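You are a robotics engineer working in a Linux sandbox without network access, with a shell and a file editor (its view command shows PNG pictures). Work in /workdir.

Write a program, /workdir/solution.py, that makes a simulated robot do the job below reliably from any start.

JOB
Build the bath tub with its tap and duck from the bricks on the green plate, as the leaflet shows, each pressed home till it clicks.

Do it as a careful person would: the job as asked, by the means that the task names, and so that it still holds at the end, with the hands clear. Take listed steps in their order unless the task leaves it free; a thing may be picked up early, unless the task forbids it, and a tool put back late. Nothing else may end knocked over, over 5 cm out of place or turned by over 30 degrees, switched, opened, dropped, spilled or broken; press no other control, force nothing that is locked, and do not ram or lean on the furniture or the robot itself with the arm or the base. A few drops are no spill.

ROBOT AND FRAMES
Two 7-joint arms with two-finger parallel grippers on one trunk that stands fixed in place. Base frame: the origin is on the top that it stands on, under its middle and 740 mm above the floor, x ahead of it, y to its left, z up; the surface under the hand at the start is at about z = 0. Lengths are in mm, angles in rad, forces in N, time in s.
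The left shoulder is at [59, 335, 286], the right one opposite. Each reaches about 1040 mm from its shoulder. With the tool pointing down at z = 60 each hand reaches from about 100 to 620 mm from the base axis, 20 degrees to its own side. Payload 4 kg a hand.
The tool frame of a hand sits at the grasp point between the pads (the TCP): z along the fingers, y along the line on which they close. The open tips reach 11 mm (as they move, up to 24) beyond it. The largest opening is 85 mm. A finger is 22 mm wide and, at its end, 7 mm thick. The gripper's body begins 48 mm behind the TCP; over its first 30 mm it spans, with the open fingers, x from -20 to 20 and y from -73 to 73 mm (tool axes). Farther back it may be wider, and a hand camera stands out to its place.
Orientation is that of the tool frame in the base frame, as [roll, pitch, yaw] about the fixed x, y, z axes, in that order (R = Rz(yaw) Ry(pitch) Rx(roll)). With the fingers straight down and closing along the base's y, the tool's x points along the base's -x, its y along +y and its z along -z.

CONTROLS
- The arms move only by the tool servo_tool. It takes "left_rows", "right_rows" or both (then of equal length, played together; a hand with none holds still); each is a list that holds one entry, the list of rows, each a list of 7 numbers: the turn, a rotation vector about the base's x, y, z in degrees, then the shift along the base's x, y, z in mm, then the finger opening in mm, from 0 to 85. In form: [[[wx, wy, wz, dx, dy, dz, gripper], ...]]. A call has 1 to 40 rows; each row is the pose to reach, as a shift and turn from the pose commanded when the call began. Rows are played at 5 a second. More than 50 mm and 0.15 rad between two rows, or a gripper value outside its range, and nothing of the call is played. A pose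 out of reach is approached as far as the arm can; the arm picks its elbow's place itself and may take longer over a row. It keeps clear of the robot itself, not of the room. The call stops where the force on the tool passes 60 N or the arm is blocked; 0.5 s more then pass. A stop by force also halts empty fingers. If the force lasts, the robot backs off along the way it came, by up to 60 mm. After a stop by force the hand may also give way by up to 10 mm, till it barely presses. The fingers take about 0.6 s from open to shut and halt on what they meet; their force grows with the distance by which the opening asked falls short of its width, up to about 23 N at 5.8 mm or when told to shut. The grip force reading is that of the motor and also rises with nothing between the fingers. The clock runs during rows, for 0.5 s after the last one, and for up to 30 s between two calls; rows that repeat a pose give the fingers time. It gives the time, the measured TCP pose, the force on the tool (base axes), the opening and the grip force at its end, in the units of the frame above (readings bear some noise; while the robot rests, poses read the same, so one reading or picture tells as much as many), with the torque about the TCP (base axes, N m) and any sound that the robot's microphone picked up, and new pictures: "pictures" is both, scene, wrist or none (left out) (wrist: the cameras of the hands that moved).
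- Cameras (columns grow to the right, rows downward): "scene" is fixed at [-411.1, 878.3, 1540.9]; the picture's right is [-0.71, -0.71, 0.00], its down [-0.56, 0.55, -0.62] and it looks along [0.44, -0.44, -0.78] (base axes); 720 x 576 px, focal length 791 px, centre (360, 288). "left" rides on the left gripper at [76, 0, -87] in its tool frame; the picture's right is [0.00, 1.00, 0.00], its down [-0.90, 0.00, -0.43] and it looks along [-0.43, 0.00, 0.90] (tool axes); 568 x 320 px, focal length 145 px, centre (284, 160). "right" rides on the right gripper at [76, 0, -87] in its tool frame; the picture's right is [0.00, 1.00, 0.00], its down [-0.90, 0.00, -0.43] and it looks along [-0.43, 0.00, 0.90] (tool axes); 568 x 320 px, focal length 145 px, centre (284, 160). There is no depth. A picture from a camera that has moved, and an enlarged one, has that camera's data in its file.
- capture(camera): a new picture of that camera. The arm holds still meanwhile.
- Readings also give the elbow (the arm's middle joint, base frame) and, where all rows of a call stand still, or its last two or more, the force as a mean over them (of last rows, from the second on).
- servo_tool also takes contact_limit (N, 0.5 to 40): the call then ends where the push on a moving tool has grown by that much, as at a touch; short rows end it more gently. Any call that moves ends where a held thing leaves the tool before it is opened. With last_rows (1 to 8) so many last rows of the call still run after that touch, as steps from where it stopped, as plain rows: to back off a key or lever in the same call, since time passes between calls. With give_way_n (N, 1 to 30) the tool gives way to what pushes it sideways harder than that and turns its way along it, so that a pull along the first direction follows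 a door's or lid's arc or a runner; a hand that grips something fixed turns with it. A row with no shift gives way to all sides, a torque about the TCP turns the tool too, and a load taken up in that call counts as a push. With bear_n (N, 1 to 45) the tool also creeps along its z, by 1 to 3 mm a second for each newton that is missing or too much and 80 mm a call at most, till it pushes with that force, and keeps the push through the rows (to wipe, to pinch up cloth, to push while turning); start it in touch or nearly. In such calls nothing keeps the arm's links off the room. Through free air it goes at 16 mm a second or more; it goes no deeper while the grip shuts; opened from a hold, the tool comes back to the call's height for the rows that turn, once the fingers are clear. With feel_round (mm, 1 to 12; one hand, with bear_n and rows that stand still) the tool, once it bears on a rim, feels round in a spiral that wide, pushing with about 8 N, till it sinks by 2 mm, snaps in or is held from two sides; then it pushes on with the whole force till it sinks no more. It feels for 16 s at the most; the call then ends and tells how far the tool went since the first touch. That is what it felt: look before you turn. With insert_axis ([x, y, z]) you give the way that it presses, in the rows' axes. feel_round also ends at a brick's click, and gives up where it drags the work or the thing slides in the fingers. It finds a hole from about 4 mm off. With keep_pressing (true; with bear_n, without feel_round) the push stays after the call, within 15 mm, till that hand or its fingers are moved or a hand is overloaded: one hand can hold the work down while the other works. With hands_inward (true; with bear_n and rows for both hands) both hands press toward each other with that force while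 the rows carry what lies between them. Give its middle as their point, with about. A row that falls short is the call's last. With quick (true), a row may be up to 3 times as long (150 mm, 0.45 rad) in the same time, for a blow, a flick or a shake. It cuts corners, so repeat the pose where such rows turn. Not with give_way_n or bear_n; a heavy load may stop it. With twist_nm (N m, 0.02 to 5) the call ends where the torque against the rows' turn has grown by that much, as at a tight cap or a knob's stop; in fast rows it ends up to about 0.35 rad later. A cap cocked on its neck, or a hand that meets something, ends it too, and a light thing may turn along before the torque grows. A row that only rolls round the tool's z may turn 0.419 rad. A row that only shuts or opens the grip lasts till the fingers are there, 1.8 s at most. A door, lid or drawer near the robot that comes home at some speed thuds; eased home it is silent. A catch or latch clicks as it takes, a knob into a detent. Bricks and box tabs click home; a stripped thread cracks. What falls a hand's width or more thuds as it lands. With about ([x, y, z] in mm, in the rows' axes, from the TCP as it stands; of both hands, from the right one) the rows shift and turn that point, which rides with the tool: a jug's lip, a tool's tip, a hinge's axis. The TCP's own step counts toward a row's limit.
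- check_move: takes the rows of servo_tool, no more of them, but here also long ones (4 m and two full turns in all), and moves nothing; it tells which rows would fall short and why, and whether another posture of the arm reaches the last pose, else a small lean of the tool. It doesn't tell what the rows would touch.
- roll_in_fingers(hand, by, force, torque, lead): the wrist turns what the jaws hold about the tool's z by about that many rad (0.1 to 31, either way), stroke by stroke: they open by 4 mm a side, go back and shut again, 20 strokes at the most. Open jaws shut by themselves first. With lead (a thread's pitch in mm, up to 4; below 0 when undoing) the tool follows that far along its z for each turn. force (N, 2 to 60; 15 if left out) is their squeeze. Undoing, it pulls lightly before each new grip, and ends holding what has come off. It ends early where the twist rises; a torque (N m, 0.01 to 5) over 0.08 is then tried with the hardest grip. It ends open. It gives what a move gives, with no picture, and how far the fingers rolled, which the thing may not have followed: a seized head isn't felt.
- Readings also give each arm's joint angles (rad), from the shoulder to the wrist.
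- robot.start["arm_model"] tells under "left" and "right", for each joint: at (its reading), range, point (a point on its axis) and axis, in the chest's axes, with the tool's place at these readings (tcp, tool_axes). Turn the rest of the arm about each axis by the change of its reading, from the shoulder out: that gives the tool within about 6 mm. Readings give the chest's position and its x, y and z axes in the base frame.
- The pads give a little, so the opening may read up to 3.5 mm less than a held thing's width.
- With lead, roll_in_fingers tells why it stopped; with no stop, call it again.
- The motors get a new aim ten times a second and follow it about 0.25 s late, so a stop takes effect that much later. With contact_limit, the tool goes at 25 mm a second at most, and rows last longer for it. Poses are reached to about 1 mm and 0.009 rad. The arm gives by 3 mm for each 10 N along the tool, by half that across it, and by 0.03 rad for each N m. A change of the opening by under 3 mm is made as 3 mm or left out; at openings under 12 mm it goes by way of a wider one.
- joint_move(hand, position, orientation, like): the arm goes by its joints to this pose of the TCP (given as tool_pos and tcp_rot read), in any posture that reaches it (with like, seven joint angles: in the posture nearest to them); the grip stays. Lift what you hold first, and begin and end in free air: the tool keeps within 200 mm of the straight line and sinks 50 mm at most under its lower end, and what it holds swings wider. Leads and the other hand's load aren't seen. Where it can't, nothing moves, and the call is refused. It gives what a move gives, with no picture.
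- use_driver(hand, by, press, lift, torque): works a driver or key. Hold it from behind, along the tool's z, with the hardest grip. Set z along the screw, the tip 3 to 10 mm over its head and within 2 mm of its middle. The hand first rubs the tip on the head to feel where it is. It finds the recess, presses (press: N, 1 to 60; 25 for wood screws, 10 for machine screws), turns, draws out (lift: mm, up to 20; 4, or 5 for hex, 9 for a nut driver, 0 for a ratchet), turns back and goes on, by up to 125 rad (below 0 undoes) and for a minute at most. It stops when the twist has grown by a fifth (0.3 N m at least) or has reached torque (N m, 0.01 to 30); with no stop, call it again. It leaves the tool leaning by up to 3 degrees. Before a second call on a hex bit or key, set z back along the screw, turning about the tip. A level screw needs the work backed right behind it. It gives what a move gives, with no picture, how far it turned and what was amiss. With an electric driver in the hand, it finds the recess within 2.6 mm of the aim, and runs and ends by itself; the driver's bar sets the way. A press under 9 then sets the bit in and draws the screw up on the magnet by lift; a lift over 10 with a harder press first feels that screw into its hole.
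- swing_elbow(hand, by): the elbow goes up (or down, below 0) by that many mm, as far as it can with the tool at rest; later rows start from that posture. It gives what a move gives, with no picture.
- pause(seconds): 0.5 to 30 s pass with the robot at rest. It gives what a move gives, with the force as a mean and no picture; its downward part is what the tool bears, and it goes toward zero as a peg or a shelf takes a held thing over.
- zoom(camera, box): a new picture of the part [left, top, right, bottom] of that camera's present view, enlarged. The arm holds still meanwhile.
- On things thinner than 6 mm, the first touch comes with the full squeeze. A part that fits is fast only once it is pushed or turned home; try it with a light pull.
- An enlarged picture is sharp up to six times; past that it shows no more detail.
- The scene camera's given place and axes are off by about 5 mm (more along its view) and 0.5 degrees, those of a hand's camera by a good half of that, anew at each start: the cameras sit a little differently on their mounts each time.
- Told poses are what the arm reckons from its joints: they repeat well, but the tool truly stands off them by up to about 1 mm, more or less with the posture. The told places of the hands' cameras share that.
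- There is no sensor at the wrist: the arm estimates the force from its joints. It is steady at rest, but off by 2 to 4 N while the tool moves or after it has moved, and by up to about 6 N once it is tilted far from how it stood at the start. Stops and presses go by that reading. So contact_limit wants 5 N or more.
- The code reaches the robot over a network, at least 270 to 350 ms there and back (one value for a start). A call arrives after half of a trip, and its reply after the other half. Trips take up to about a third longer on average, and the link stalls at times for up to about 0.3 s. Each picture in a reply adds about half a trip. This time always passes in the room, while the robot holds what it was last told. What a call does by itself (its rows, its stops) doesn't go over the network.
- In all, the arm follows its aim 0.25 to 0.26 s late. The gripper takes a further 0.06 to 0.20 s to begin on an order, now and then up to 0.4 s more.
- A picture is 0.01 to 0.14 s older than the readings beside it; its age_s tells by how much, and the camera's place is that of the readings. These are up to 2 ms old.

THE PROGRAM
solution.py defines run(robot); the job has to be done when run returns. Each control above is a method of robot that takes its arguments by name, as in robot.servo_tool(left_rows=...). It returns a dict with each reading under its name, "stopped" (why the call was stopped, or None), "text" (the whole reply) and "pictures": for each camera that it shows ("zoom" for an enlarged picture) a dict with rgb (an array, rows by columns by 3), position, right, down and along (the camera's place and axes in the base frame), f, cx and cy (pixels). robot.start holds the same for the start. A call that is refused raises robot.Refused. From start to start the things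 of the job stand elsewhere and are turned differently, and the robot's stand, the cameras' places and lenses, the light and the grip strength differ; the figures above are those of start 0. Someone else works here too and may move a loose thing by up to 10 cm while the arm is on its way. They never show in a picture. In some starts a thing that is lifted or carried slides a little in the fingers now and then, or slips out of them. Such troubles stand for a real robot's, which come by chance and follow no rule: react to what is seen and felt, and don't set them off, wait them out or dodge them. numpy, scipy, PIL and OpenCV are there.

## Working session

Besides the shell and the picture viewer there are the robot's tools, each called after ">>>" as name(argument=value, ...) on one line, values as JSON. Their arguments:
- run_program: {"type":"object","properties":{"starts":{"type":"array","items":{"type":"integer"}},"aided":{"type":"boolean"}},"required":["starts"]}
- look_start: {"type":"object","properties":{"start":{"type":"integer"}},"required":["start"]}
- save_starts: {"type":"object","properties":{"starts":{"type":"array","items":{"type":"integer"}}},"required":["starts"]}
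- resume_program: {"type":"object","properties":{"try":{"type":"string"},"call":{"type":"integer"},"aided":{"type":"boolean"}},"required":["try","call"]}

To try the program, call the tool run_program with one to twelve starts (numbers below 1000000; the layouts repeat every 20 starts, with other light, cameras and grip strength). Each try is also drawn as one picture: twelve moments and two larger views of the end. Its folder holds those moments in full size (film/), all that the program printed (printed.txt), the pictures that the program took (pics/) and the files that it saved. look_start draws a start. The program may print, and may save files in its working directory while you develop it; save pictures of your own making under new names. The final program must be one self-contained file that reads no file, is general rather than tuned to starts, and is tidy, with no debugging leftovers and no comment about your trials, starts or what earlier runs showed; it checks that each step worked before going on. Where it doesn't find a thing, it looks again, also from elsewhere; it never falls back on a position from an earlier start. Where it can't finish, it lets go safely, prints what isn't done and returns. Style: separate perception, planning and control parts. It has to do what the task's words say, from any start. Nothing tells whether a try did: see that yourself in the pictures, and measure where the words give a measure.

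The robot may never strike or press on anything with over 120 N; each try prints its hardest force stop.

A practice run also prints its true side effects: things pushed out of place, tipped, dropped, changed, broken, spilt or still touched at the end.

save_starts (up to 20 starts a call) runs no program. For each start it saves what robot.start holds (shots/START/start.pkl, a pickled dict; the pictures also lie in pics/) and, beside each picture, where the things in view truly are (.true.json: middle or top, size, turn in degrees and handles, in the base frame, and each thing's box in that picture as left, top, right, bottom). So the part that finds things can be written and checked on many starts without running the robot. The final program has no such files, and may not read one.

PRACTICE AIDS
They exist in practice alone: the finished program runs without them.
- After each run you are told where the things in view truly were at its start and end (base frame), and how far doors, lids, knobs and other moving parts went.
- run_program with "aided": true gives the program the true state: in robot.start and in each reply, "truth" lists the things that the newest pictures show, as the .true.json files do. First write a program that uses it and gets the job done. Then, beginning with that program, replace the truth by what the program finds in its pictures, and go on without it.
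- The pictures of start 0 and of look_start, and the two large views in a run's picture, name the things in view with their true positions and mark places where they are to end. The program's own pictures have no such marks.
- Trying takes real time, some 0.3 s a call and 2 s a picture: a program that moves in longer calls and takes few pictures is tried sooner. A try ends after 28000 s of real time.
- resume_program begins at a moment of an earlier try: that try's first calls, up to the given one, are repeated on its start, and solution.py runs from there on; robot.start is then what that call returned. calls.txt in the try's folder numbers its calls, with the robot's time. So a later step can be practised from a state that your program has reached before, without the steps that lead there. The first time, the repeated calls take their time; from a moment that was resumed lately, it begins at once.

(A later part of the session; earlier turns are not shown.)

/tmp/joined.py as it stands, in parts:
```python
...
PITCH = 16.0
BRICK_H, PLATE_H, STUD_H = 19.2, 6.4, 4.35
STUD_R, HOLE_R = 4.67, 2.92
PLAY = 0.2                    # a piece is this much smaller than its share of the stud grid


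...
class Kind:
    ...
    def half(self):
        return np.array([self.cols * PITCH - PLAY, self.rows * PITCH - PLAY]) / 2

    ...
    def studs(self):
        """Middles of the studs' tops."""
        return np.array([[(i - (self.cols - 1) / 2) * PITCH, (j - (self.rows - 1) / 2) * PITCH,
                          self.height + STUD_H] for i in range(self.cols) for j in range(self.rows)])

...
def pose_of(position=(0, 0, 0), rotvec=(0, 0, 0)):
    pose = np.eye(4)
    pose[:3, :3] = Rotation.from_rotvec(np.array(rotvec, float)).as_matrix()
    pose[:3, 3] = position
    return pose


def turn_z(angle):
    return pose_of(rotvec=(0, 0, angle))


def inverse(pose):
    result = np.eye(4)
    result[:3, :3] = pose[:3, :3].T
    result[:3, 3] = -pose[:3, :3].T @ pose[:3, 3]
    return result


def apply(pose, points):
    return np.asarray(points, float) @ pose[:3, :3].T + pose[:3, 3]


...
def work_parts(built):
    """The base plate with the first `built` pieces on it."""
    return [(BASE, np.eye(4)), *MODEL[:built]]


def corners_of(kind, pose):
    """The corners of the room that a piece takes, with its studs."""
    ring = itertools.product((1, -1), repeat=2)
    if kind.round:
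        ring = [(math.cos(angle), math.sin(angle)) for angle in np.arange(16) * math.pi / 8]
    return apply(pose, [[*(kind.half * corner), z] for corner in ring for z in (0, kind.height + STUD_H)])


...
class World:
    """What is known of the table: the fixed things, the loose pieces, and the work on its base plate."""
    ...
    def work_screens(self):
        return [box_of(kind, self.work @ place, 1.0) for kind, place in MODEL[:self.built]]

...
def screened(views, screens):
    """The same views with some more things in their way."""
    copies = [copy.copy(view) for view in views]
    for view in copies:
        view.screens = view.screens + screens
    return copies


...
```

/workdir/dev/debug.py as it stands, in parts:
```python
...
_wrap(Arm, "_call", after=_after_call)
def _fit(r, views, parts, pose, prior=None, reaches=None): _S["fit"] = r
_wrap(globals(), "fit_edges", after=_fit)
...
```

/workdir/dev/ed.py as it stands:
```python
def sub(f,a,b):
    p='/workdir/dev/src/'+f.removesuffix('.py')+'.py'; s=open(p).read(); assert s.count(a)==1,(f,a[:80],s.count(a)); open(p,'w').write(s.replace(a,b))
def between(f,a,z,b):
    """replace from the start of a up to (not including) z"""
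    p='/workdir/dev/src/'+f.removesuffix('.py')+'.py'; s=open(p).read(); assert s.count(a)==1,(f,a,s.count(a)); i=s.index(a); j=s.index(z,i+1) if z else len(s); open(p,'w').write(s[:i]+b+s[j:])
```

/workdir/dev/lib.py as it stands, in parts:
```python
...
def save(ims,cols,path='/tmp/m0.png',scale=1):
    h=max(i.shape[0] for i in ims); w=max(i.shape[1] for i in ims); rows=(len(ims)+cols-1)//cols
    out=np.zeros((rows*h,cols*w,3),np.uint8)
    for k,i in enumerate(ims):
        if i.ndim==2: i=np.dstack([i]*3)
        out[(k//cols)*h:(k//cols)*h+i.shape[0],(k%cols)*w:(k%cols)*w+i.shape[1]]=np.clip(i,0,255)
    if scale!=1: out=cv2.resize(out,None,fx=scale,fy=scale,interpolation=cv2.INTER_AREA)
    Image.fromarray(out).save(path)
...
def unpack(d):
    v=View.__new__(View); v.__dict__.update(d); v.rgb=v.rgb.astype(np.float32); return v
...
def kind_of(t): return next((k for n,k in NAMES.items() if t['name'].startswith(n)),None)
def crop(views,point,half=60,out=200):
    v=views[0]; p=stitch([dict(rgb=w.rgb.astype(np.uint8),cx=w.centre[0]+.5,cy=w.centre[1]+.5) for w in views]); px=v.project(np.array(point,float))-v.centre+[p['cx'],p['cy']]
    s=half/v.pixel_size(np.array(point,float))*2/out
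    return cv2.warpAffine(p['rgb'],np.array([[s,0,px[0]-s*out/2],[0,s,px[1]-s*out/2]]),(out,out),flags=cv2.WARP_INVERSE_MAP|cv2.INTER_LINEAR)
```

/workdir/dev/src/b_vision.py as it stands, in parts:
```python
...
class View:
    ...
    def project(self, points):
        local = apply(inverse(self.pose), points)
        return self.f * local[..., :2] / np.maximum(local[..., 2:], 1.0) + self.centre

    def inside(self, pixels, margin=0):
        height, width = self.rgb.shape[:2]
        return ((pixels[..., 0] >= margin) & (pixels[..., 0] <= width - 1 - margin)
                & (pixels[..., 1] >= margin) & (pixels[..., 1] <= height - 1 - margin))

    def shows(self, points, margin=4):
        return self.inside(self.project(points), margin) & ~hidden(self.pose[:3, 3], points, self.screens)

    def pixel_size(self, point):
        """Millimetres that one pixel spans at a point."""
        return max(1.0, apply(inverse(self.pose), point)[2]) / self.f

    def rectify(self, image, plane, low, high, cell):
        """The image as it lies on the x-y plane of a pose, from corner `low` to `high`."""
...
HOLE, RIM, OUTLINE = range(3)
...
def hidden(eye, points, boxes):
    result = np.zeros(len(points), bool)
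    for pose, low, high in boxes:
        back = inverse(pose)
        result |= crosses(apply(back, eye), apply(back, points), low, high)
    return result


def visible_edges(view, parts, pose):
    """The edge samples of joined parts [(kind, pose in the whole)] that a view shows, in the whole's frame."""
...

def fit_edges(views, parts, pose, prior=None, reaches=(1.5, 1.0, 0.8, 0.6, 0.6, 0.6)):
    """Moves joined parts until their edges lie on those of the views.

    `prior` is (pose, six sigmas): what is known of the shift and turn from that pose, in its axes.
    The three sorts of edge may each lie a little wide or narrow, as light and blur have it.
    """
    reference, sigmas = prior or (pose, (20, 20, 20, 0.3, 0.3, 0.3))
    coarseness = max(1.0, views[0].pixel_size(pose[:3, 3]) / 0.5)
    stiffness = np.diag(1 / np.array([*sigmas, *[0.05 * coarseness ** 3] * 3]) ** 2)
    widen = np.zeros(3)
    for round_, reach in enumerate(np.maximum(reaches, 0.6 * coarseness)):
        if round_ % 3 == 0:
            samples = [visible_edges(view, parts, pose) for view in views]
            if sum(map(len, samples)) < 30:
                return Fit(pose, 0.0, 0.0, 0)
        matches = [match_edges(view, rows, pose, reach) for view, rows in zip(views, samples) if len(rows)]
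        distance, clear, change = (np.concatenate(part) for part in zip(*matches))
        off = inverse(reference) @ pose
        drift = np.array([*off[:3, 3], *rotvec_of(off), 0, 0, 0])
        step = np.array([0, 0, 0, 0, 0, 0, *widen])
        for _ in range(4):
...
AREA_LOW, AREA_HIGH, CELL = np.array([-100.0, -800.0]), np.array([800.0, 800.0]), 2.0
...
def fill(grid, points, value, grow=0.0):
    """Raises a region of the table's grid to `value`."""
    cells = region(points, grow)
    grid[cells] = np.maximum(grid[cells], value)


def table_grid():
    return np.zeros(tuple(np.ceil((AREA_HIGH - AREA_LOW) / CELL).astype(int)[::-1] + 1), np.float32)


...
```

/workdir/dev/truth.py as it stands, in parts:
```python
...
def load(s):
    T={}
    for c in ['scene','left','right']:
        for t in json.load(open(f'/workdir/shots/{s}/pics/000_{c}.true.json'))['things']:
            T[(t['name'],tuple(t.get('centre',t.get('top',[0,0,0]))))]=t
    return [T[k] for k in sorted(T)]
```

View /tmp/m0.png

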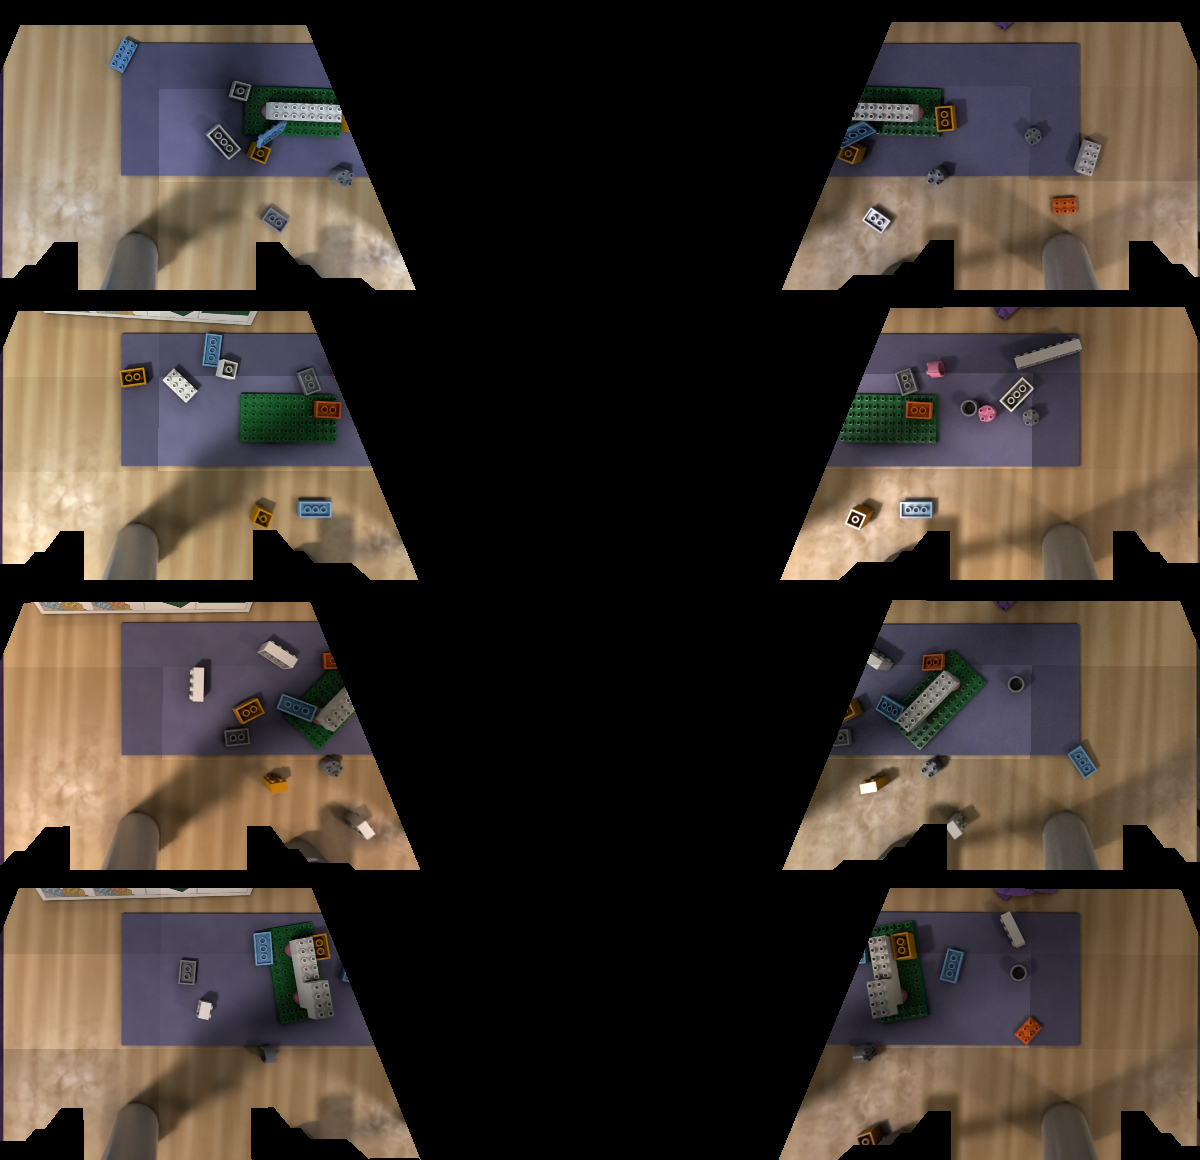

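```bash
cd /workdir; cat > /tmp/t_odd.py <<'EOF'
exec(open('/workdir/dev/lib.py').read())
import pickle,time
def odd_layer(views,height,covers):
    rows, cols = np.indices(table_grid().shape)
    points = np.column_stack([cols.ravel() * CELL + AREA_LOW[0], rows.ravel() * CELL + AREA_LOW[1], np.full(cols.size, height)])
    odd, seen = table_grid(), table_grid()
    for view in views:
        flat = view.rectify(cv2.GaussianBlur(view.rgb, (0, 0), 0.6), pose_of((0, 0, height)), AREA_LOW, AREA_HIGH, CELL)
        covered = table_grid(); eye = view.pose[:3, 3]
        for corners in covers:
            fill(covered, eye + (corners - eye) * ((height - eye[2]) / (corners[:, 2:] - eye[2])), 1, grow=5)
        clear = view.shows(points, 1).reshape(rows.shape) & (covered == 0)
        weight = clear / (1 + (np.linalg.norm(points - eye, axis=1).reshape(rows.shape) / eye[2]) ** 6)
        dx,dy=(cv2.Sobel(np.log(flat+20),cv2.CV_32F,*o,ksize=3,scale=0.125)*clear[...,None] for o in ((1,0),(0,1)))
        a,b,c=(cv2.GaussianBlur((p*q).sum(axis=2).astype(np.float32),(0,0),6) for p,q in ((dx,dx),(dy,dy),(dx,dy)))
        corner=np.sqrt(np.maximum(0,(a+b)/2-np.hypot((a-b)/2,c)))
        odd+=weight*corner; seen+=weight
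    return odd/np.maximum(seen,1e-9)
ims=[]
for s in (113,103,108,110,105):
    d=pickle.load(open(f'/workdir/runs/020_start{s}/data.pkl','rb'))
    wides=[unpack(w) for w,_ in d['shots']]
    w=World(); w.work=d['work']; w.built=d['built']
    covers=[corners_of(k,w.work@p) for k,p in work_parts(w.built)]
    fallen=[]
    for t in d['truth']:
        k=kind_of(t)
        if k and t['tilt']<20: covers.append(corners_of(k,pose_of(np.array(t['centre'])-[0,0,k.height/2+2],(0,0,math.radians(t['yaw'])))))
        elif k: fallen.append(t)
    t0=time.time(); odd=odd_layer(wides,8,covers)
    peaks=(odd>=cv2.dilate(odd,np.ones((31,31))))&(odd>0.012)
    r,c=np.nonzero(peaks); P=np.column_stack([c,r])*CELL+AREA_LOW; o=np.argsort(-odd[r,c])
    out=[]
    for i in o:
        if not(110<P[i,0]<520 and abs(P[i,1])<560): continue
        dd=[math.dist(P[i],t['centre'][:2]) for t in fallen]; j=int(np.argmin(dd))
        out.append(f"{odd[r[i],c[i]]:.3f}"+(f"({fallen[j]['name'][:6]} {dd[j]:.0f})" if dd[j]<45 else f"[X {P[i].astype(int).tolist()}]"))
    print(s,len(fallen),f'{time.time()-t0:.1f}s',' '.join(out))
    ims.append(np.rot90(odd[::-1][100:700,50:340],1)*2500)
save(ims,2)
EOF
python /tmp/t_odd.py
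```

```text
113 6 2.0s 0.227(white  28) 0.223(white  2) 0.219(white  23) 0.205(yellow 10) 0.201(yellow 1) 0.086[X [240, -106]] 0.072(grey t 15) 0.066[X [234, 352]] 0.064[X [488, -352]] 0.046[X [306, -364]] 0.043[X [112, 302]] 0.033[X [500, 332]] 0.033[X [248, -340]] 0.032[X [514, 216]] 0.031[X [202, -224]] 0.030[X [512, -58]] 0.030[X [206, 250]] 0.030[X [512, 54]] 0.029[X [510, 94]] 0.029[X [326, -288]] 0.029[X [120, -302]] 0.029[X [120, -106]] 0.028[X [204, -270]] 0.028[X [512, 266]] 0.027[X [214, -52]] 0.024[X [506, 4]] 0.023[X [328, -240]] 0.021[X [154, 422]] 0.020[X [146, 470]] 0.017[X [428, 350]] 0.016[X [164, -492]] 0.015[X [394, -352]] 0.015[X [166, -438]] 0.014[X [492, -442]] 0.012[X [424, -460]] 0.012[X [424, -408]]
103 11 2.0s 0.267(yellow 21) 0.248(white  26) 0.209(white  11) 0.173(yellow 6) 0.169(grey r 2) 0.113[X [480, -340]] 0.111(pink r 7) 0.070(light  27) 0.066[X [234, 352]] 0.060(light  29) 0.059[X [488, 352]] 0.052[X [234, -352]] 0.038[X [210, 238]] 0.034[X [512, 474]] 0.030[X [516, -60]] 0.029[X [124, -336]] 0.028[X [202, -224]] 0.026[X [130, -378]] 0.023[X [200, -114]] 0.021[X [162, -434]] 0.021[X [152, 422]] 0.019[X [144, 470]] 0.018[X [184, -480]] 0.018[X [268, 120]] 0.017[X [206, -518]]
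108 10 1.9s 0.185(grey r 2) 0.181(yellow 11) 0.166(white  35) 0.152(yellow 7) 0.134(white  26) 0.126(white  24) 0.086(orange 21) 0.083[X [214, -82]] 0.082(light  29) 0.064[X [486, 360]] 0.064[X [234, 350]] 0.059[X [486, -350]] 0.035[X [210, 242]] 0.031[X [516, -62]] 0.030[X [204, -226]] 0.029[X [124, -334]] 0.022[X [154, 420]] 0.020[X [148, 466]] 0.019[X [404, -342]] 0.019[X [118, 150]] 0.016[X [478, -486]] 0.015[X [386, -488]]
110 9 2.0s 0.175(grey r 1) 0.162(white  11) 0.126(grey t 19) 0.122(white  38) 0.103(white  30) 0.096(grey r 12) 0.083(light  27) 0.079(light  24) 0.078(light  22) 0.076(light  26) 0.070(yellow 41) 0.065[X [232, 352]] 0.064[X [488, 354]] 0.057[X [488, -350]] 0.049[X [232, -352]] 0.036[X [210, 242]] 0.035[X [118, -104]] 0.029[X [516, -58]] 0.028[X [204, -222]] 0.026[X [120, -306]] 0.025[X [198, -46]] 0.024[X [204, -268]] 0.022[X [154, 422]] 0.022[X [202, -112]] 0.021[X [146, 468]] 0.018[X [164, -434]] 0.018[X [180, -476]] 0.016[X [280, -50]]
105 10 1.9s 0.252(yellow 9) 0.193[X [406, 244]] 0.189(white  23) 0.139(white  32) 0.128(white  29) 0.116(light  38) 0.066[X [486, 452]] 0.065[X [236, 452]] 0.059[X [486, -254]] 0.057[X [234, -252]] 0.053(grey t 17) 0.038[X [158, -514]] 0.035[X [214, 184]] 0.033[X [122, -114]] 0.031[X [516, 42]] 0.028[X [122, -298]] 0.028[X [430, -524]] 0.028[X [270, -520]] 0.027[X [130, -342]] 0.027[X [212, -172]] 0.026[X [126, 154]] 0.026[X [274, -184]] 0.025[X [378, -520]] 0.025[X [224, -550]] 0.021[X [202, 314]] 0.017[X [156, 514]] 0.015[X [416, 446]] 0.012[X [332, 444]]
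```

View /tmp/m0.png

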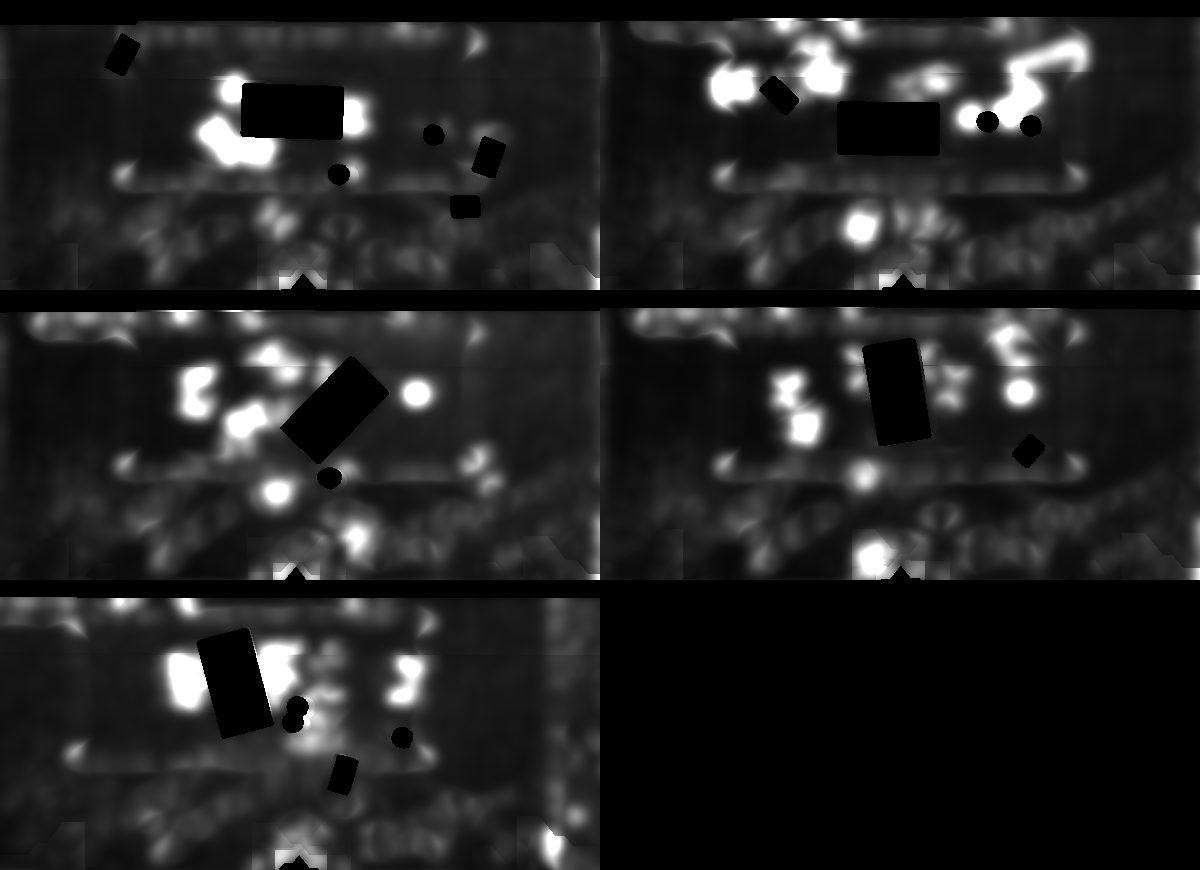

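```bash
cd /workdir; python - <<'EOF'
import sys; sys.path.insert(0,'/workdir/dev')
from ed import *
sub('b_vision','''        return self.inside(self.project(points), margin) & ~hidden(self.pose[:3, 3], points, self.screens)
''','''        shown = self.inside(self.project(points), margin)
        shown[shown] = ~hidden(self.pose[:3, 3], points[shown], self.screens)
        return shown
''')
sub('b_vision','def fit_edges(views, parts, pose, prior=None, reaches=(1.5, 1.0, 0.8, 0.6, 0.6, 0.6)):','def fit_edges(views, parts, pose, prior=None, reaches=(1.5, 1.0, 0.8, 0.6, 0.6, 0.6), edges=visible_edges):')
sub('b_vision','samples = [visible_edges(view, parts, pose) for view in views]','samples = [edges(view, parts, pose) for view in views]')
sub('a_model','STUD_R, HOLE_R = 4.67, 2.92\n','STUD_R, HOLE_R = 4.67, 2.92\nWALL, TUBE_RADII = 2.6, (6.5, 4.3)      # what a piece\'s underside shows\n')
EOF
sed -i 's/def _fit(r, views, parts, pose, prior=None, reaches=None):/def _fit(r, *a, **k):/' dev/debug.py
cat > /tmp/fallen.py <<'EOF'
def line(start, end):
    """Samples along a straight edge, as rows of point and tangent."""
    length = math.dist(start, end)
    points = np.linspace(start, end, 2 * max(2, round(length / 2.5)) + 1)[1::2]
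    return np.hstack([points, np.tile(np.subtract(end, start) / length, (len(points), 1))])


def circle(middle, radius):
    angles = np.linspace(0, 2 * math.pi, round(2.5 * radius), endpoint=False)
    x, y, z = np.cos(angles), np.sin(angles), 0 * angles
    return np.hstack([middle + radius * np.column_stack([x, y, z]), np.column_stack([-y, x, z])])


@lru_cache(maxsize=4096)
def edges_towards(kind, direction):
    """Samples of all the edges that a piece shows in a direction of its own frame, as rows of point and tangent."""
    sight = np.array(direction) / np.linalg.norm(direction)
    aside = np.array([-sight[1], sight[0], 0]) / max(math.hypot(*sight[:2]), 1e-9)
    corners = np.array([[1, 1], [1, -1], [-1, -1], [-1, 1], [1, 1]])

    def border(height, inset=0.0):
        if kind.round:
            return [circle((0, 0, height), kind.half[0] - inset)]
        return [line((*a, height), (*b, height)) for a, b in itertools.pairwise(corners * (kind.half - inset))]

    feet = [kind.half[0] * aside[:2], -kind.half[0] * aside[:2]] if kind.round else corners[:4] * kind.half
    edges = border(0) + border(kind.height) + [line((*foot, 0), (*foot, kind.height)) for foot in feet]
    for stud in kind.studs:
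        edges += [circle(stud, STUD_R)] + [circle(stud, HOLE_R)] * int(sight[2] > 0.3)
        edges += [line(top, top - [0, 0, STUD_H]) for top in (stud + STUD_R * aside, stud - STUD_R * aside) if abs(sight[2]) < 0.8]
    if sight[2] < -0.3:
        tubes = [] if kind.round else np.unique(kind.studs[:, 0])[1:] - PITCH / 2
        edges += border(0, WALL) + [circle((x, 0, 0), radius) for x in tubes for radius in TUBE_RADII]
    rows = np.vstack(edges)
    x, y, z = (rows[:, None, :3] + np.geomspace(1, 40, 16)[:, None] * sight).T
    within_border = np.hypot(x, y) < kind.half[0] - 0.3 if kind.round else (abs(x) < kind.half[0] - 0.3) & (abs(y) < kind.half[1] - 0.3)
    off_stud = np.hypot((x + kind.cols * PITCH / 2) % PITCH - PITCH / 2, abs(y) - PITCH / 2)
    top = kind.height + STUD_H * (off_stud < STUD_R - 0.3)
    return rows[~np.any(within_border & (z > 0.3) & (z < top - 0.3), axis=0)]


def fallen_edges(view, parts, pose):
    """Like visible_edges, for a single piece that may lie any way up."""
    (kind, _), = parts
    sight = apply(inverse(pose), view.pose[:3, 3]) - [0, 0, kind.height / 2]
    rows = edges_towards(kind, tuple(np.round(12 * sight / np.linalg.norm(sight))))
    rows = rows[view.shows(apply(pose, rows[:, :3]))]
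    across = np.cross(rows[:, 3:], sight / np.linalg.norm(sight))
    return np.column_stack([rows, across, across, np.full(len(rows), OUTLINE)])


def fallen_turns(kind):
    """Ways in which a fallen piece may lie: on any face, flat or leaning, and turned any way."""
    leans = [(0, 0), *((x * lean, y * lean) for lean in (0.25, 0.55) for x, y in ((1, 0), (-1, 0), (0, 1), (0, -1)))]
    faces = [(0, 0, 0), (math.pi, 0, 0)]
    if kind.height == BRICK_H:
        faces += [(math.pi / 2, 0, 0)] + [(0, math.pi / 2, 0)] * (kind.cols in (3, 4))
    for face, lean in itertools.product(faces, leans):
        level = face[0] % math.pi == 0 and face[1] == 0
        if level and (lean[0] < 0 or lean[1] < 0 or (kind.cols == kind.rows and lean[1])):
            continue
        for spin in np.arange(4 if kind.round and (face[0] != math.pi) else 1) * math.pi / 8:
            for yaw in np.linspace(0, 2 * math.pi, round(1.6 * np.linalg.norm(kind.half)), endpoint=False):
                yield turn_z(yaw) @ pose_of(rotvec=(*lean, 0)) @ pose_of(rotvec=face) @ turn_z(spin)


def edge_layers(views, plane, reach):
    """On a plane and round its origin, a cell to a millimetre: how clearly views from one place show an edge, for eight slants."""
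    grid = np.indices((2 * reach + 1,) * 2).reshape(2, -1).T[:, ::-1] - reach
    points = apply(plane, np.column_stack([grid, np.zeros(len(grid))]))
    layers = np.zeros((8, 2 * reach + 1, 2 * reach + 1), np.float32)
    for view in views:
        across, down, noise = view.edges
        shown = view.shows(points).reshape(layers.shape[1:])
        blur = 1.5 / view.pixel_size(plane[:3, 3])
        for layer, slant in zip(layers, np.arange(8) * math.pi / 8):
            cos, sin = math.cos(slant), math.sin(slant)
            strength = np.maximum(0, (abs(down * cos - across * sin) - abs(across * cos + down * sin))[..., 1:].max(axis=2))
            clear = cv2.dilate(strength ** 2 / (strength ** 2 + (4 * noise) ** 2), np.ones((round(blur) | 1,) * 2))
            clear = cv2.GaussianBlur(clear, (0, 0), blur * 0.6) - 0.7 * cv2.GaussianBlur(clear, (0, 0), 4 * blur) - 0.1
            layer[shown] = view.rectify(clear, plane, np.full(2, -reach), np.full(2, reach), 1.0)[shown]
    return layers


def find_fallen(looks, kind, spot, span=44, rises=range(-4, 22, 2), keep=20):
    """The likeliest pose of a piece that lies any way up near a spot on the ground, in looks from several sides."""
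    views, parts = [view for look in looks for view in look], [(kind, np.eye(4))]
    plane, reach = pose_of(spot + [0, 0, 15]), span + 30 + round(1.3 * np.linalg.norm(kind.half))
    layers = [edge_layers(look, plane, reach) for look in looks]
    guesses = []
    for turn in fallen_turns(kind):
        corners = corners_of(kind, turn)
        pose = pose_of(spot - [*corners[:, :2].mean(axis=0), corners[:, 2].min()]) @ turn
        total = np.zeros((len(rises), 2 * span + 1, 2 * span + 1), np.float32)
        for look, layer in zip(looks, layers):
            eye = look[0].pose[:3, 3]
            sight = apply(inverse(pose), eye) - [0, 0, kind.height / 2]
            rows = edges_towards(kind, tuple(np.round(12 * sight / np.linalg.norm(sight))))
            points = apply(pose, rows[:, :3])
            tangent = look[0].project(apply(pose, rows[:, :3] + rows[:, 3:])) - look[0].project(points)
            slants = np.round(np.arctan2(tangent[:, 1], tangent[:, 0]) * 8 / math.pi).astype(int) % 8
            flat = eye + (points - eye) * ((plane[2, 3] - eye[2]) / (points[:, 2:] - eye[2])) - plane[:3, 3]
            wide = span + 20
            cells = np.clip(np.round(flat[:, :2]).astype(int) + reach - wide, 0, 2 * (reach - wide))
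            score = np.zeros((2 * wide + 1,) * 2, np.float32)
            for slant, (x, y) in zip(slants, cells):
                score += layer[slant, y:y + 2 * wide + 1, x:x + 2 * wide + 1]
            for level, rise in zip(total, rises):
                x, y = np.clip(np.round(rise * (spot - eye)[:2] / (eye[2] - plane[2, 3] - rise)).astype(int), -20, 20) + 20
                level += score[y:y + 2 * span + 1, x:x + 2 * span + 1]
        level, y, x = np.unravel_index(total.argmax(), total.shape)
        guesses.append((total.max(), pose_of((x - span, y - span, rises[level])) @ pose))
    guesses.sort(key=lambda guess: -guess[0])
    fits = [fit_edges(views, parts, pose, None, (3, 2.5, 2, 1.5, 1.2, 1, 0.8, 0.8, 0.8), fallen_edges) for _, pose in guesses[:keep]]
    return fits, guesses
EOF
cat > dev/t_fall.py <<'EOF'
exec(open('/workdir/dev/lib.py').read())
if os.path.exists('/tmp/fallen.py'): exec(open('/tmp/fallen.py').read())
import pickle,time
cv2.setNumThreads(1)
def over(views,kind,pose,point,half=50,out=200):
    im=np.ascontiguousarray(crop(views,point,half,out)); v=views[0]; s=half/v.pixel_size(np.array(point,float))*2/out
    for w in views:
        rows=fallen_edges(w,[(kind,np.eye(4))],pose)
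        for p in (v.project(apply(pose,rows[:,:3]))-v.project(np.array(point,float)))/s+out/2: cv2.circle(im,tuple(np.round(p*8).astype(int)),5,(0,255,0),-1,cv2.LINE_AA,3)
    return im
rng=np.random.default_rng(0); ims=[]
for s in sys.argv[2:]:
    d=pickle.load(open(f'/workdir/runs/020_start{s}/data.pkl','rb')); w=World(); w.work=d['work']; w.built=d['built']
    for i,(t,looks) in enumerate(d['near']):
        k=kind_of(t); looks=[screened([unpack(v) for v in l],w.work_screens()) for l in looks]; c=np.array(t['centre'],float)
        spot=np.array([*(c[:2]+rng.uniform(-20,20,2)),3.0]); t0=time.time()
        fits,g=find_fallen(looks,k,spot)
        j=max(range(len(fits)),key=lambda j:(fits[j].outline-0.25)*fits[j].samples); f=fits[j]
        mid=corners_of(k,f.pose).mean(axis=0)
        print(s,i,k.name[:18].ljust(18),f"tilt {t['tilt']:.0f} -> {math.degrees(math.acos(f.pose[2,2])):.0f} d{np.round(mid-c).astype(int)} z{c[2]:.0f} rank{j} {f.outline:.2f} n{f.samples} N{len(g)} {time.time()-t0:.1f}s",flush=True)
        ims+=[over(l,k,f.pose,c,45 if k.cols<8 else 80,180) for l in looks]
save(ims,8,f'/tmp/m{sys.argv[1]}.png')
EOF
export OMP_NUM_THREADS=1 OPENBLAS_NUM_THREADS=1; (python dev/t_fall.py 0 103 108 > /tmp/o0.txt 2>&1 &  python dev/t_fall.py 1 105 110 113 > /tmp/o1.txt 2>&1; wait); cat /tmp/o0.txt /tmp/o1.txt; python --version
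```

```text
103 0 pink round brick   tilt 90 -> 91 d[-1 -1 -1] z22 rank10 0.63 n264 N1836 5.5s
103 1 white 2x8 brick    tilt 90 -> 90 d[-1 -1 -1] z22 rank0 0.59 n1118 N1995 15.5s
103 2 white 2x2 brick    tilt 165 -> 164 d[-1  0  0] z20 rank4 0.63 n421 N540 2.9s
103 3 white 2x4 brick    tilt 180 -> 180 d[-1 -1  0] z18 rank13 0.73 n665 N1596 8.4s
103 4 light blue 2x4 pla tilt 180 -> 179 d[ 0 -1  0] z5 rank8 0.64 n699 N570 3.9s
103 5 light blue 2x4 pla tilt 180 -> 178 d[ 0 -1  1] z11 rank9 0.66 n657 N570 3.5s
103 6 grey round brick   tilt 180 -> 1 d[-12 -34   0] z18 rank15 0.76 n339 N1836 5.7s
103 7 grey 2x3 plate     tilt 177 -> 176 d[0 0 1] z12 rank12 0.61 n463 N460 3.0s
103 8 yellow 2x3 brick   tilt 180 -> 179 d[1 0 1] z18 rank5 0.70 n594 N1288 6.2s
103 9 orange 2x3 plate   tilt 180 -> 178 d[0 0 0] z22 rank0 0.65 n522 N460 2.8s
103 10 yellow 2x2 brick   tilt 180 -> 179 d[ 0 -1  0] z12 rank12 0.72 n424 N540 2.9s
108 0 white 2x4 brick    tilt 90 -> 90 d[ 2  0 -1] z22 rank0 0.53 n669 N1596 8.6s
108 1 white 2x2 brick    tilt 90 -> 90 d[1 0 0] z16 rank1 0.73 n360 N540 3.1s
108 2 white 2x4 brick    tilt 90 -> 90 d[1 0 0] z22 rank16 0.63 n629 N1596 8.4s
108 3 light blue 2x4 pla tilt 173 -> 174 d[1 0 0] z9 rank5 0.69 n659 N570 4.2s
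108 4 light blue 2x4 pla tilt 162 -> 162 d[1 0 0] z20 rank6 0.70 n643 N570 4.1s
108 5 grey round brick   tilt 180 -> 179 d[ 1  0 -1] z18 rank17 0.59 n274 N1836 6.7s
108 6 grey 2x3 plate     tilt 180 -> 179 d[1 0 1] z11 rank4 0.68 n505 N460 3.4s
108 7 yellow 2x3 brick   tilt 180 -> 180 d[1 0 0] z18 rank4 0.73 n542 N1288 7.3s
108 8 orange 2x3 plate   tilt 163 -> 162 d[1 0 0] z18 rank2 0.61 n445 N460 3.1s
108 9 yellow 2x2 brick   tilt 90 -> 89 d[ 2  0 -1] z16 rank5 0.59 n369 N540 3.5s
Traceback (most recent call last):
  File "/workdir/dev/t_fall.py", line 17, in <module>
    fits,g=find_fallen(looks,k,spot)
           ~~~~~~~~~~~^^^^^^^^^^^^^^
  File "<string>", line 114, in find_fallen
  File "/tmp/joined.py", line 394, in fit_edges
    coarseness = max(1.0, views[0].pixel_size(pose[:3, 3]) / 0.5)
                          ~~~~~^^^
IndexError: list index out of range
Python 3.13.15
```

```bash
cd /workdir; sed -i 's/        k=kind_of(t); looks=/        if not looks: continue\n        k=kind_of(t); looks=/' dev/t_fall.py; export OMP_NUM_THREADS=1 OPENBLAS_NUM_THREADS=1; (python dev/t_fall.py 2 105 > /tmp/o0.txt 2>&1 &  python dev/t_fall.py 1 110 113 > /tmp/o1.txt 2>&1; wait); cat /tmp/o0.txt /tmp/o1.txt
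```

```text
105 1 white 2x8 brick    tilt 171 -> 170 d[ 0 -1  0] z26 rank2 0.62 n1174 N1995 16.4s
105 2 white 2x4 brick    tilt 180 -> 177 d[1 0 0] z18 rank0 0.55 n654 N1596 8.9s
105 3 white 2x2 brick    tilt 90 -> 90 d[1 0 0] z22 rank0 0.48 n437 N540 3.1s
105 4 white 2x4 brick    tilt 90 -> 90 d[-1  0 -1] z22 rank8 0.61 n589 N1596 7.6s
105 5 light blue 2x4 pla tilt 180 -> 179 d[-1 -1  0] z11 rank12 0.64 n634 N570 4.2s
105 6 grey 2x3 plate     tilt 180 -> 179 d[-1  0  0] z11 rank13 0.60 n510 N460 3.2s
105 7 yellow 2x3 brick   tilt 90 -> 179 d[ 60 -13 -26] z30 rank18 0.50 n525 N1288 6.5s
105 8 orange 2x3 plate   tilt 156 -> 155 d[ 0  0 -1] z23 rank0 0.66 n478 N460 3.0s
105 9 yellow 2x2 brick   tilt 144 -> 145 d[ 0  0 -1] z23 rank0 0.60 n384 N540 2.9s
110 0 white 2x2 brick    tilt 90 -> 90 d[0 0 0] z22 rank7 0.73 n369 N540 3.2s
110 1 white 2x4 brick    tilt 90 -> 90 d[ 0 -1 -1] z22 rank0 0.63 n583 N1596 9.4s
110 2 light blue 2x4 pla tilt 165 -> 166 d[ 0  0 -1] z15 rank9 0.61 n643 N570 4.1s
110 3 light blue 2x4 pla tilt 180 -> 180 d[0 0 0] z11 rank14 0.67 n653 N570 3.9s
110 4 grey round brick   tilt 90 -> 90 d[ 0  0 -1] z16 rank10 0.53 n305 N1836 6.4s
110 5 grey round brick   tilt 180 -> 179 d[ 0  0 -1] z18 rank10 0.56 n280 N1836 5.6s
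110 6 grey 2x3 plate     tilt 180 -> 179 d[-1  0  0] z11 rank10 0.67 n528 N460 3.1s
110 7 yellow 2x3 brick   tilt 180 -> 178 d[0 0 0] z28 rank4 0.65 n545 N1288 6.1s
110 8 yellow 2x2 brick   tilt 180 -> 177 d[ 0  3 -3] z12 rank12 0.46 n213 N540 1.6s
113 0 white 2x4 brick    tilt 180 -> 180 d[ 0  0 -1] z18 rank9 0.74 n675 N1596 7.6s
113 1 white 2x2 brick    tilt 176 -> 176 d[0 0 0] z19 rank3 0.64 n420 N540 3.0s
113 2 light blue 2x4 pla tilt 128 -> 1 d[ 44  23 -24] z36 rank4 0.51 n446 N570 3.7s
113 5 yellow 2x2 brick   tilt 180 -> 180 d[ 0 -1  0] z18 rank0 0.60 n422 N540 2.6s
```

View /tmp/m1.png

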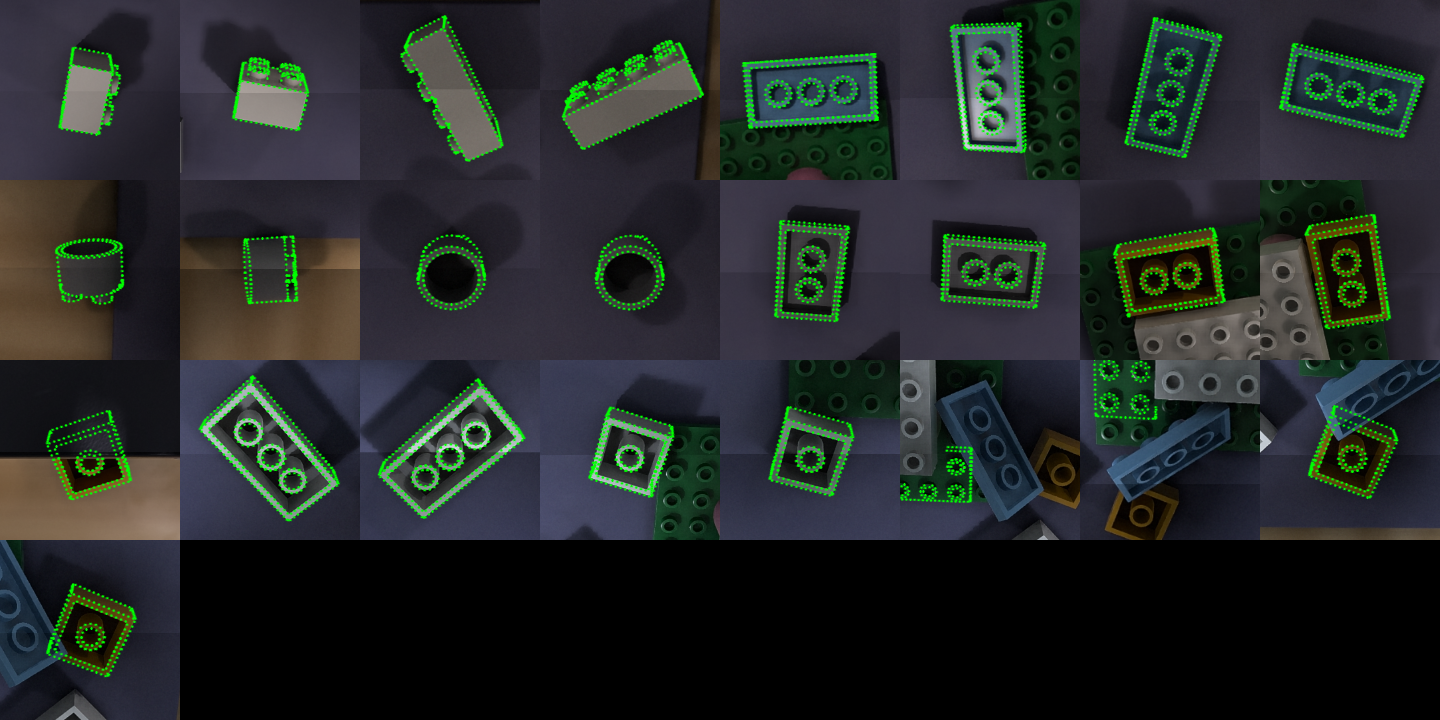

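```bash
cd /workdir; grep -n "SETBACK" runs/020_start111/log.txt | head -5; n=$(grep -n "SETBACK" runs/020_start111/log.txt | head -1 | cut -d: -f1); sed -n "$((n-12)),$((n+40))p" runs/020_start111/log.txt | cut -c1-250; grep -h -c SETBACK runs/020_start*/log.txt;  grep -h SETBACK runs/020_start*/log.txt | cut -d']' -f2 | sort | uniq -c
```

```text
257:[212 446s p64] SETBACK in pick : the fingers did not get down to the light blue 2x4 plate
[203 397s p64]   . r 5r [0.0, 0.1, 24.6] -> [360.2, -375.3, 48.7] yaw-83.6 t40.2 F[ 0.3  1.  -1.2] o47.6 g20.5   
[203 397s p64] set down at [410.0, -200.0, 6.0] yaw66.2 t0.0
[204 403s p64]   . r 25r [32.0, 183.1, 43.9] -> [413.9, -215.9, 88.9] yaw-31.4 t57.2 F[-0.3  1.4 -2. ] o47.6 g20.9   [1.8, 1.2, 1.1, 2.4, 1.4, 0.0, -3.1]
[205 404s p64]   . r 2r [0.0, 0.0, 0.0] -> [413.9, -215.9, 88.8] yaw-30.9 t57.2 F[ 0.4  2.1 -2.2] o62.0 g0.0   
[206 410s p64]   . r 22r [-163.9, -344.3, 241.2] -> [249.3, -560.1, 329.5] yaw-48.7 t0.2 F[ 0.3 -0.3 -1.6] o62.0 g0.1   [0.5, 0.5, 2.0, 1.8, 2.7, -1.5, -2.4]
[207 430s p64]   . joint_move right [248.9, -560.3, 329.5] yaw-48.9 t0.4 [-0.8, -0.0, 0.1, 1.8, 0.0, 1.4, 0.0] 
[208 439s p64]   . l 40r [15.2, -687.8, -210.8] -> [264.6, -127.8, 119.1] yaw0.7 t70.6 F[-1.9 -2.1  2. ] o46.0 g0.0   [1.4, 1.1, -0.5, 1.7, 1.5, 1.7, -2.8]
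[209 441s p64]   . l 4r [0.6, 0.3, -44.0] -> [265.6, -127.4, 74.5] yaw1.0 t70.1 F[-2.  -0.8  3. ] o46.0 g0.1   
[209 441s p64] pick
[210 443s p64]   . l 3r [-0.4, -0.1, -25.4] -> [265.0, -127.7, 49.5] yaw1.0 t70.1 F[-1.8 -1.5  4.1] o46.0 g0.1   
[211 444s p64]   . l 6r [0.2, 0.2, -24.4] -> [266.0, -127.3, 43.2] yaw0.8 t70.0 F[-2.6 -1.   2.3] o46.0 g0.2 stopped in row 4 (left hand): the force on the tool changed by as much as was asked; the commanded pose now lies on the row's line, as far al
[212 446s p64]   . l 2r [-0.8, -0.2, 5.9] -> [264.5, -127.7, 49.2] yaw0.3 t70.5 F[-2.3 -0.9  0.3] o46.0 g0.1   
[212 446s p64] SETBACK in pick : the fingers did not get down to the light blue 2x4 plate
[213 456s p64]   . l 40r [86.0, 664.1, 239.8] -> [351.0, 535.9, 289.2] yaw43.6 t7.6 F[ 0.  -1.   0.7] o46.0 g0.1   [-1.3, 0.1, -0.8, 1.9, 0.1, 1.1, -0.3]
[214 458s p64]   . l 6r [-101.0, 23.9, 40.8] -> [249.4, 560.1, 329.5] yaw48.8 t0.4 F[ 0.5 -0.9  1.3] o46.0 g0.1   
[215 463s p64]   . r 18r [68.4, 284.3, -247.3] -> [317.5, -275.7, 82.3] yaw-64.9 t40.1 F[ 0.2  1.2 -0.7] o46.0 g0.1   [-0.5, 0.7, -0.2, 2.1, -0.5, 0.9, -0.4]
[215 463s p64] pick
[216 465s p64]   . r 3r [-0.2, -0.3, -26.1] -> [317.3, -276.1, 56.0] yaw-64.9 t40.1 F[ 0.1  0.7 -1.2] o46.0 g0.0   
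[217 467s p64]   . r 6r [0.0, 0.1, -23.8] -> [317.5, -276.1, 32.3] yaw-65.3 t40.2 F[1.  0.5 0.3] o46.0 g0.0   
[218 469s p64]   . r 2r [0.0, 0.0, 0.0] -> [317.6, -276.1, 32.5] yaw-65.3 t40.2 F[1.  0.4 0.5] o31.6 g20.3   
[219 470s p64]   . r 4r [-0.3, 0.1, 23.7] -> [316.9, -276.2, 56.4] yaw-64.9 t40.1 F[ 0.4  0.2 -0.8] o31.6 g20.5   
[219 470s p64] set down at [350.0, -240.0, 6.0] yaw-163.2 t0.0
[220 477s p64]   . r 27r [221.8, 186.7, 135.2] -> [538.3, -89.1, 191.3] yaw77.2 t47.2 F[ 1.5  1.2 -1.9] o32.0 g20.5   [-0.6, 0.9, -1.1, 1.9, 0.1, 0.4, 1.1]
[221 479s p64]   . r 9r [-158.5, 92.1, -40.5] -> [380.2, 2.8, 151.0] yaw113.8 t70.4 F[ 0.2  0.5 -0.1] o32.0 g21.0   
[222 482s p64]   . r 4r [-0.4, 0.2, -40.2] -> [380.0, 3.0, 111.2] yaw113.7 t70.0 F[-0.2  1.9  0.2] o32.0 g20.7   
[222 482s p64] DROP grey round brick -0.35 1 [372.2, 19.8, 82.6] yaw-133.2 t0.0
[223 483s p64]   . r 2r [0.0, 0.0, 0.0] -> [380.1, 3.0, 111.3] yaw114.2 t70.0 F[0.5 2.4 0.5] o45.6 g0.0   
[224 485s p64]   . r 5r [0.0, 0.0, 50.0] -> [379.4, 2.7, 160.8] yaw114.3 t69.9 F[ 0.8  0.6 -1.6] o45.6 g0.0   
[225 492s p64]   . r 27r [-153.4, 140.7, -69.5] -> [226.1, 143.7, 91.2] yaw19.9 t30.2 F[ 0.1 -0.6 -0.4] o45.6 g0.1   [1.0, 1.0, -0.1, 1.1, -0.2, 1.5, -0.7]
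[225 492s p64] pick
[226 494s p64]   . r 3r [-0.1, -0.3, -25.9] -> [226.4, 143.6, 65.2] yaw20.7 t30.2 F[ 0.4 -0.7 -1. ] o45.6 g0.1   
[227 496s p64]   . r 6r [-0.1, -1.0, -23.9] -> [226.7, 142.8, 41.5] yaw20.1 t30.1 F[ 0.6 -0.5  0.1] o45.6 g0.0   
[228 497s p64]   . r 2r [0.0, 0.0, 0.0] -> [226.8, 142.8, 41.8] yaw20.1 t30.1 F[ 0.7 -0.3  0.3] o31.6 g20.4   
[229 499s p64]   . r 4r [-0.8, 0.6, 23.5] -> [225.7, 143.1, 65.6] yaw20.2 t30.1 F[-0.2 -0.6 -1.6] o31.6 g21.0   
[229 499s p64] set down at [190.0, 60.0, 0.0] yaw-175.8 t0.0
[230 506s p64]   . r 20r [-63.5, -85.2, 19.9] -> [167.0, 85.6, 86.6] yaw5.4 t63.4 F[ 0.4  2.4 -1.7] o31.6 g20.9   [1.5, 1.1, -0.7, 1.9, 1.4, 1.8, -3.0]
[231 508s p64]   . r 2r [0.0, 0.0, 0.0] -> [167.0, 85.6, 86.3] yaw5.4 t63.3 F[ 0.5  2.3 -1.7] o45.6 g0.1   
[232 509s p64]   . r 23r [122.0, -355.6, 257.7] -> [193.2, 87.7, 95.8] yaw5.1 t60.7 F[ 0.8  0.6 -1.3] o85.0 g0.1   [1.4, 1.1, -0.7, 1.9, 1.4, 1.7, -3.0]
2
0
0
2
1
1
      1  SETBACK in pick : the fingers did not get down to the grey round brick
      1  SETBACK in pick : the fingers did not get down to the light blue 2x4 plate
      1  SETBACK in pick : the fingers did not get down to the orange 2x3 plate
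      1  SETBACK in pick : the fingers did not get hold of the orange 2x3 plate
      2  SETBACK in pick : the fingers did not get hold of the pink round brick
```

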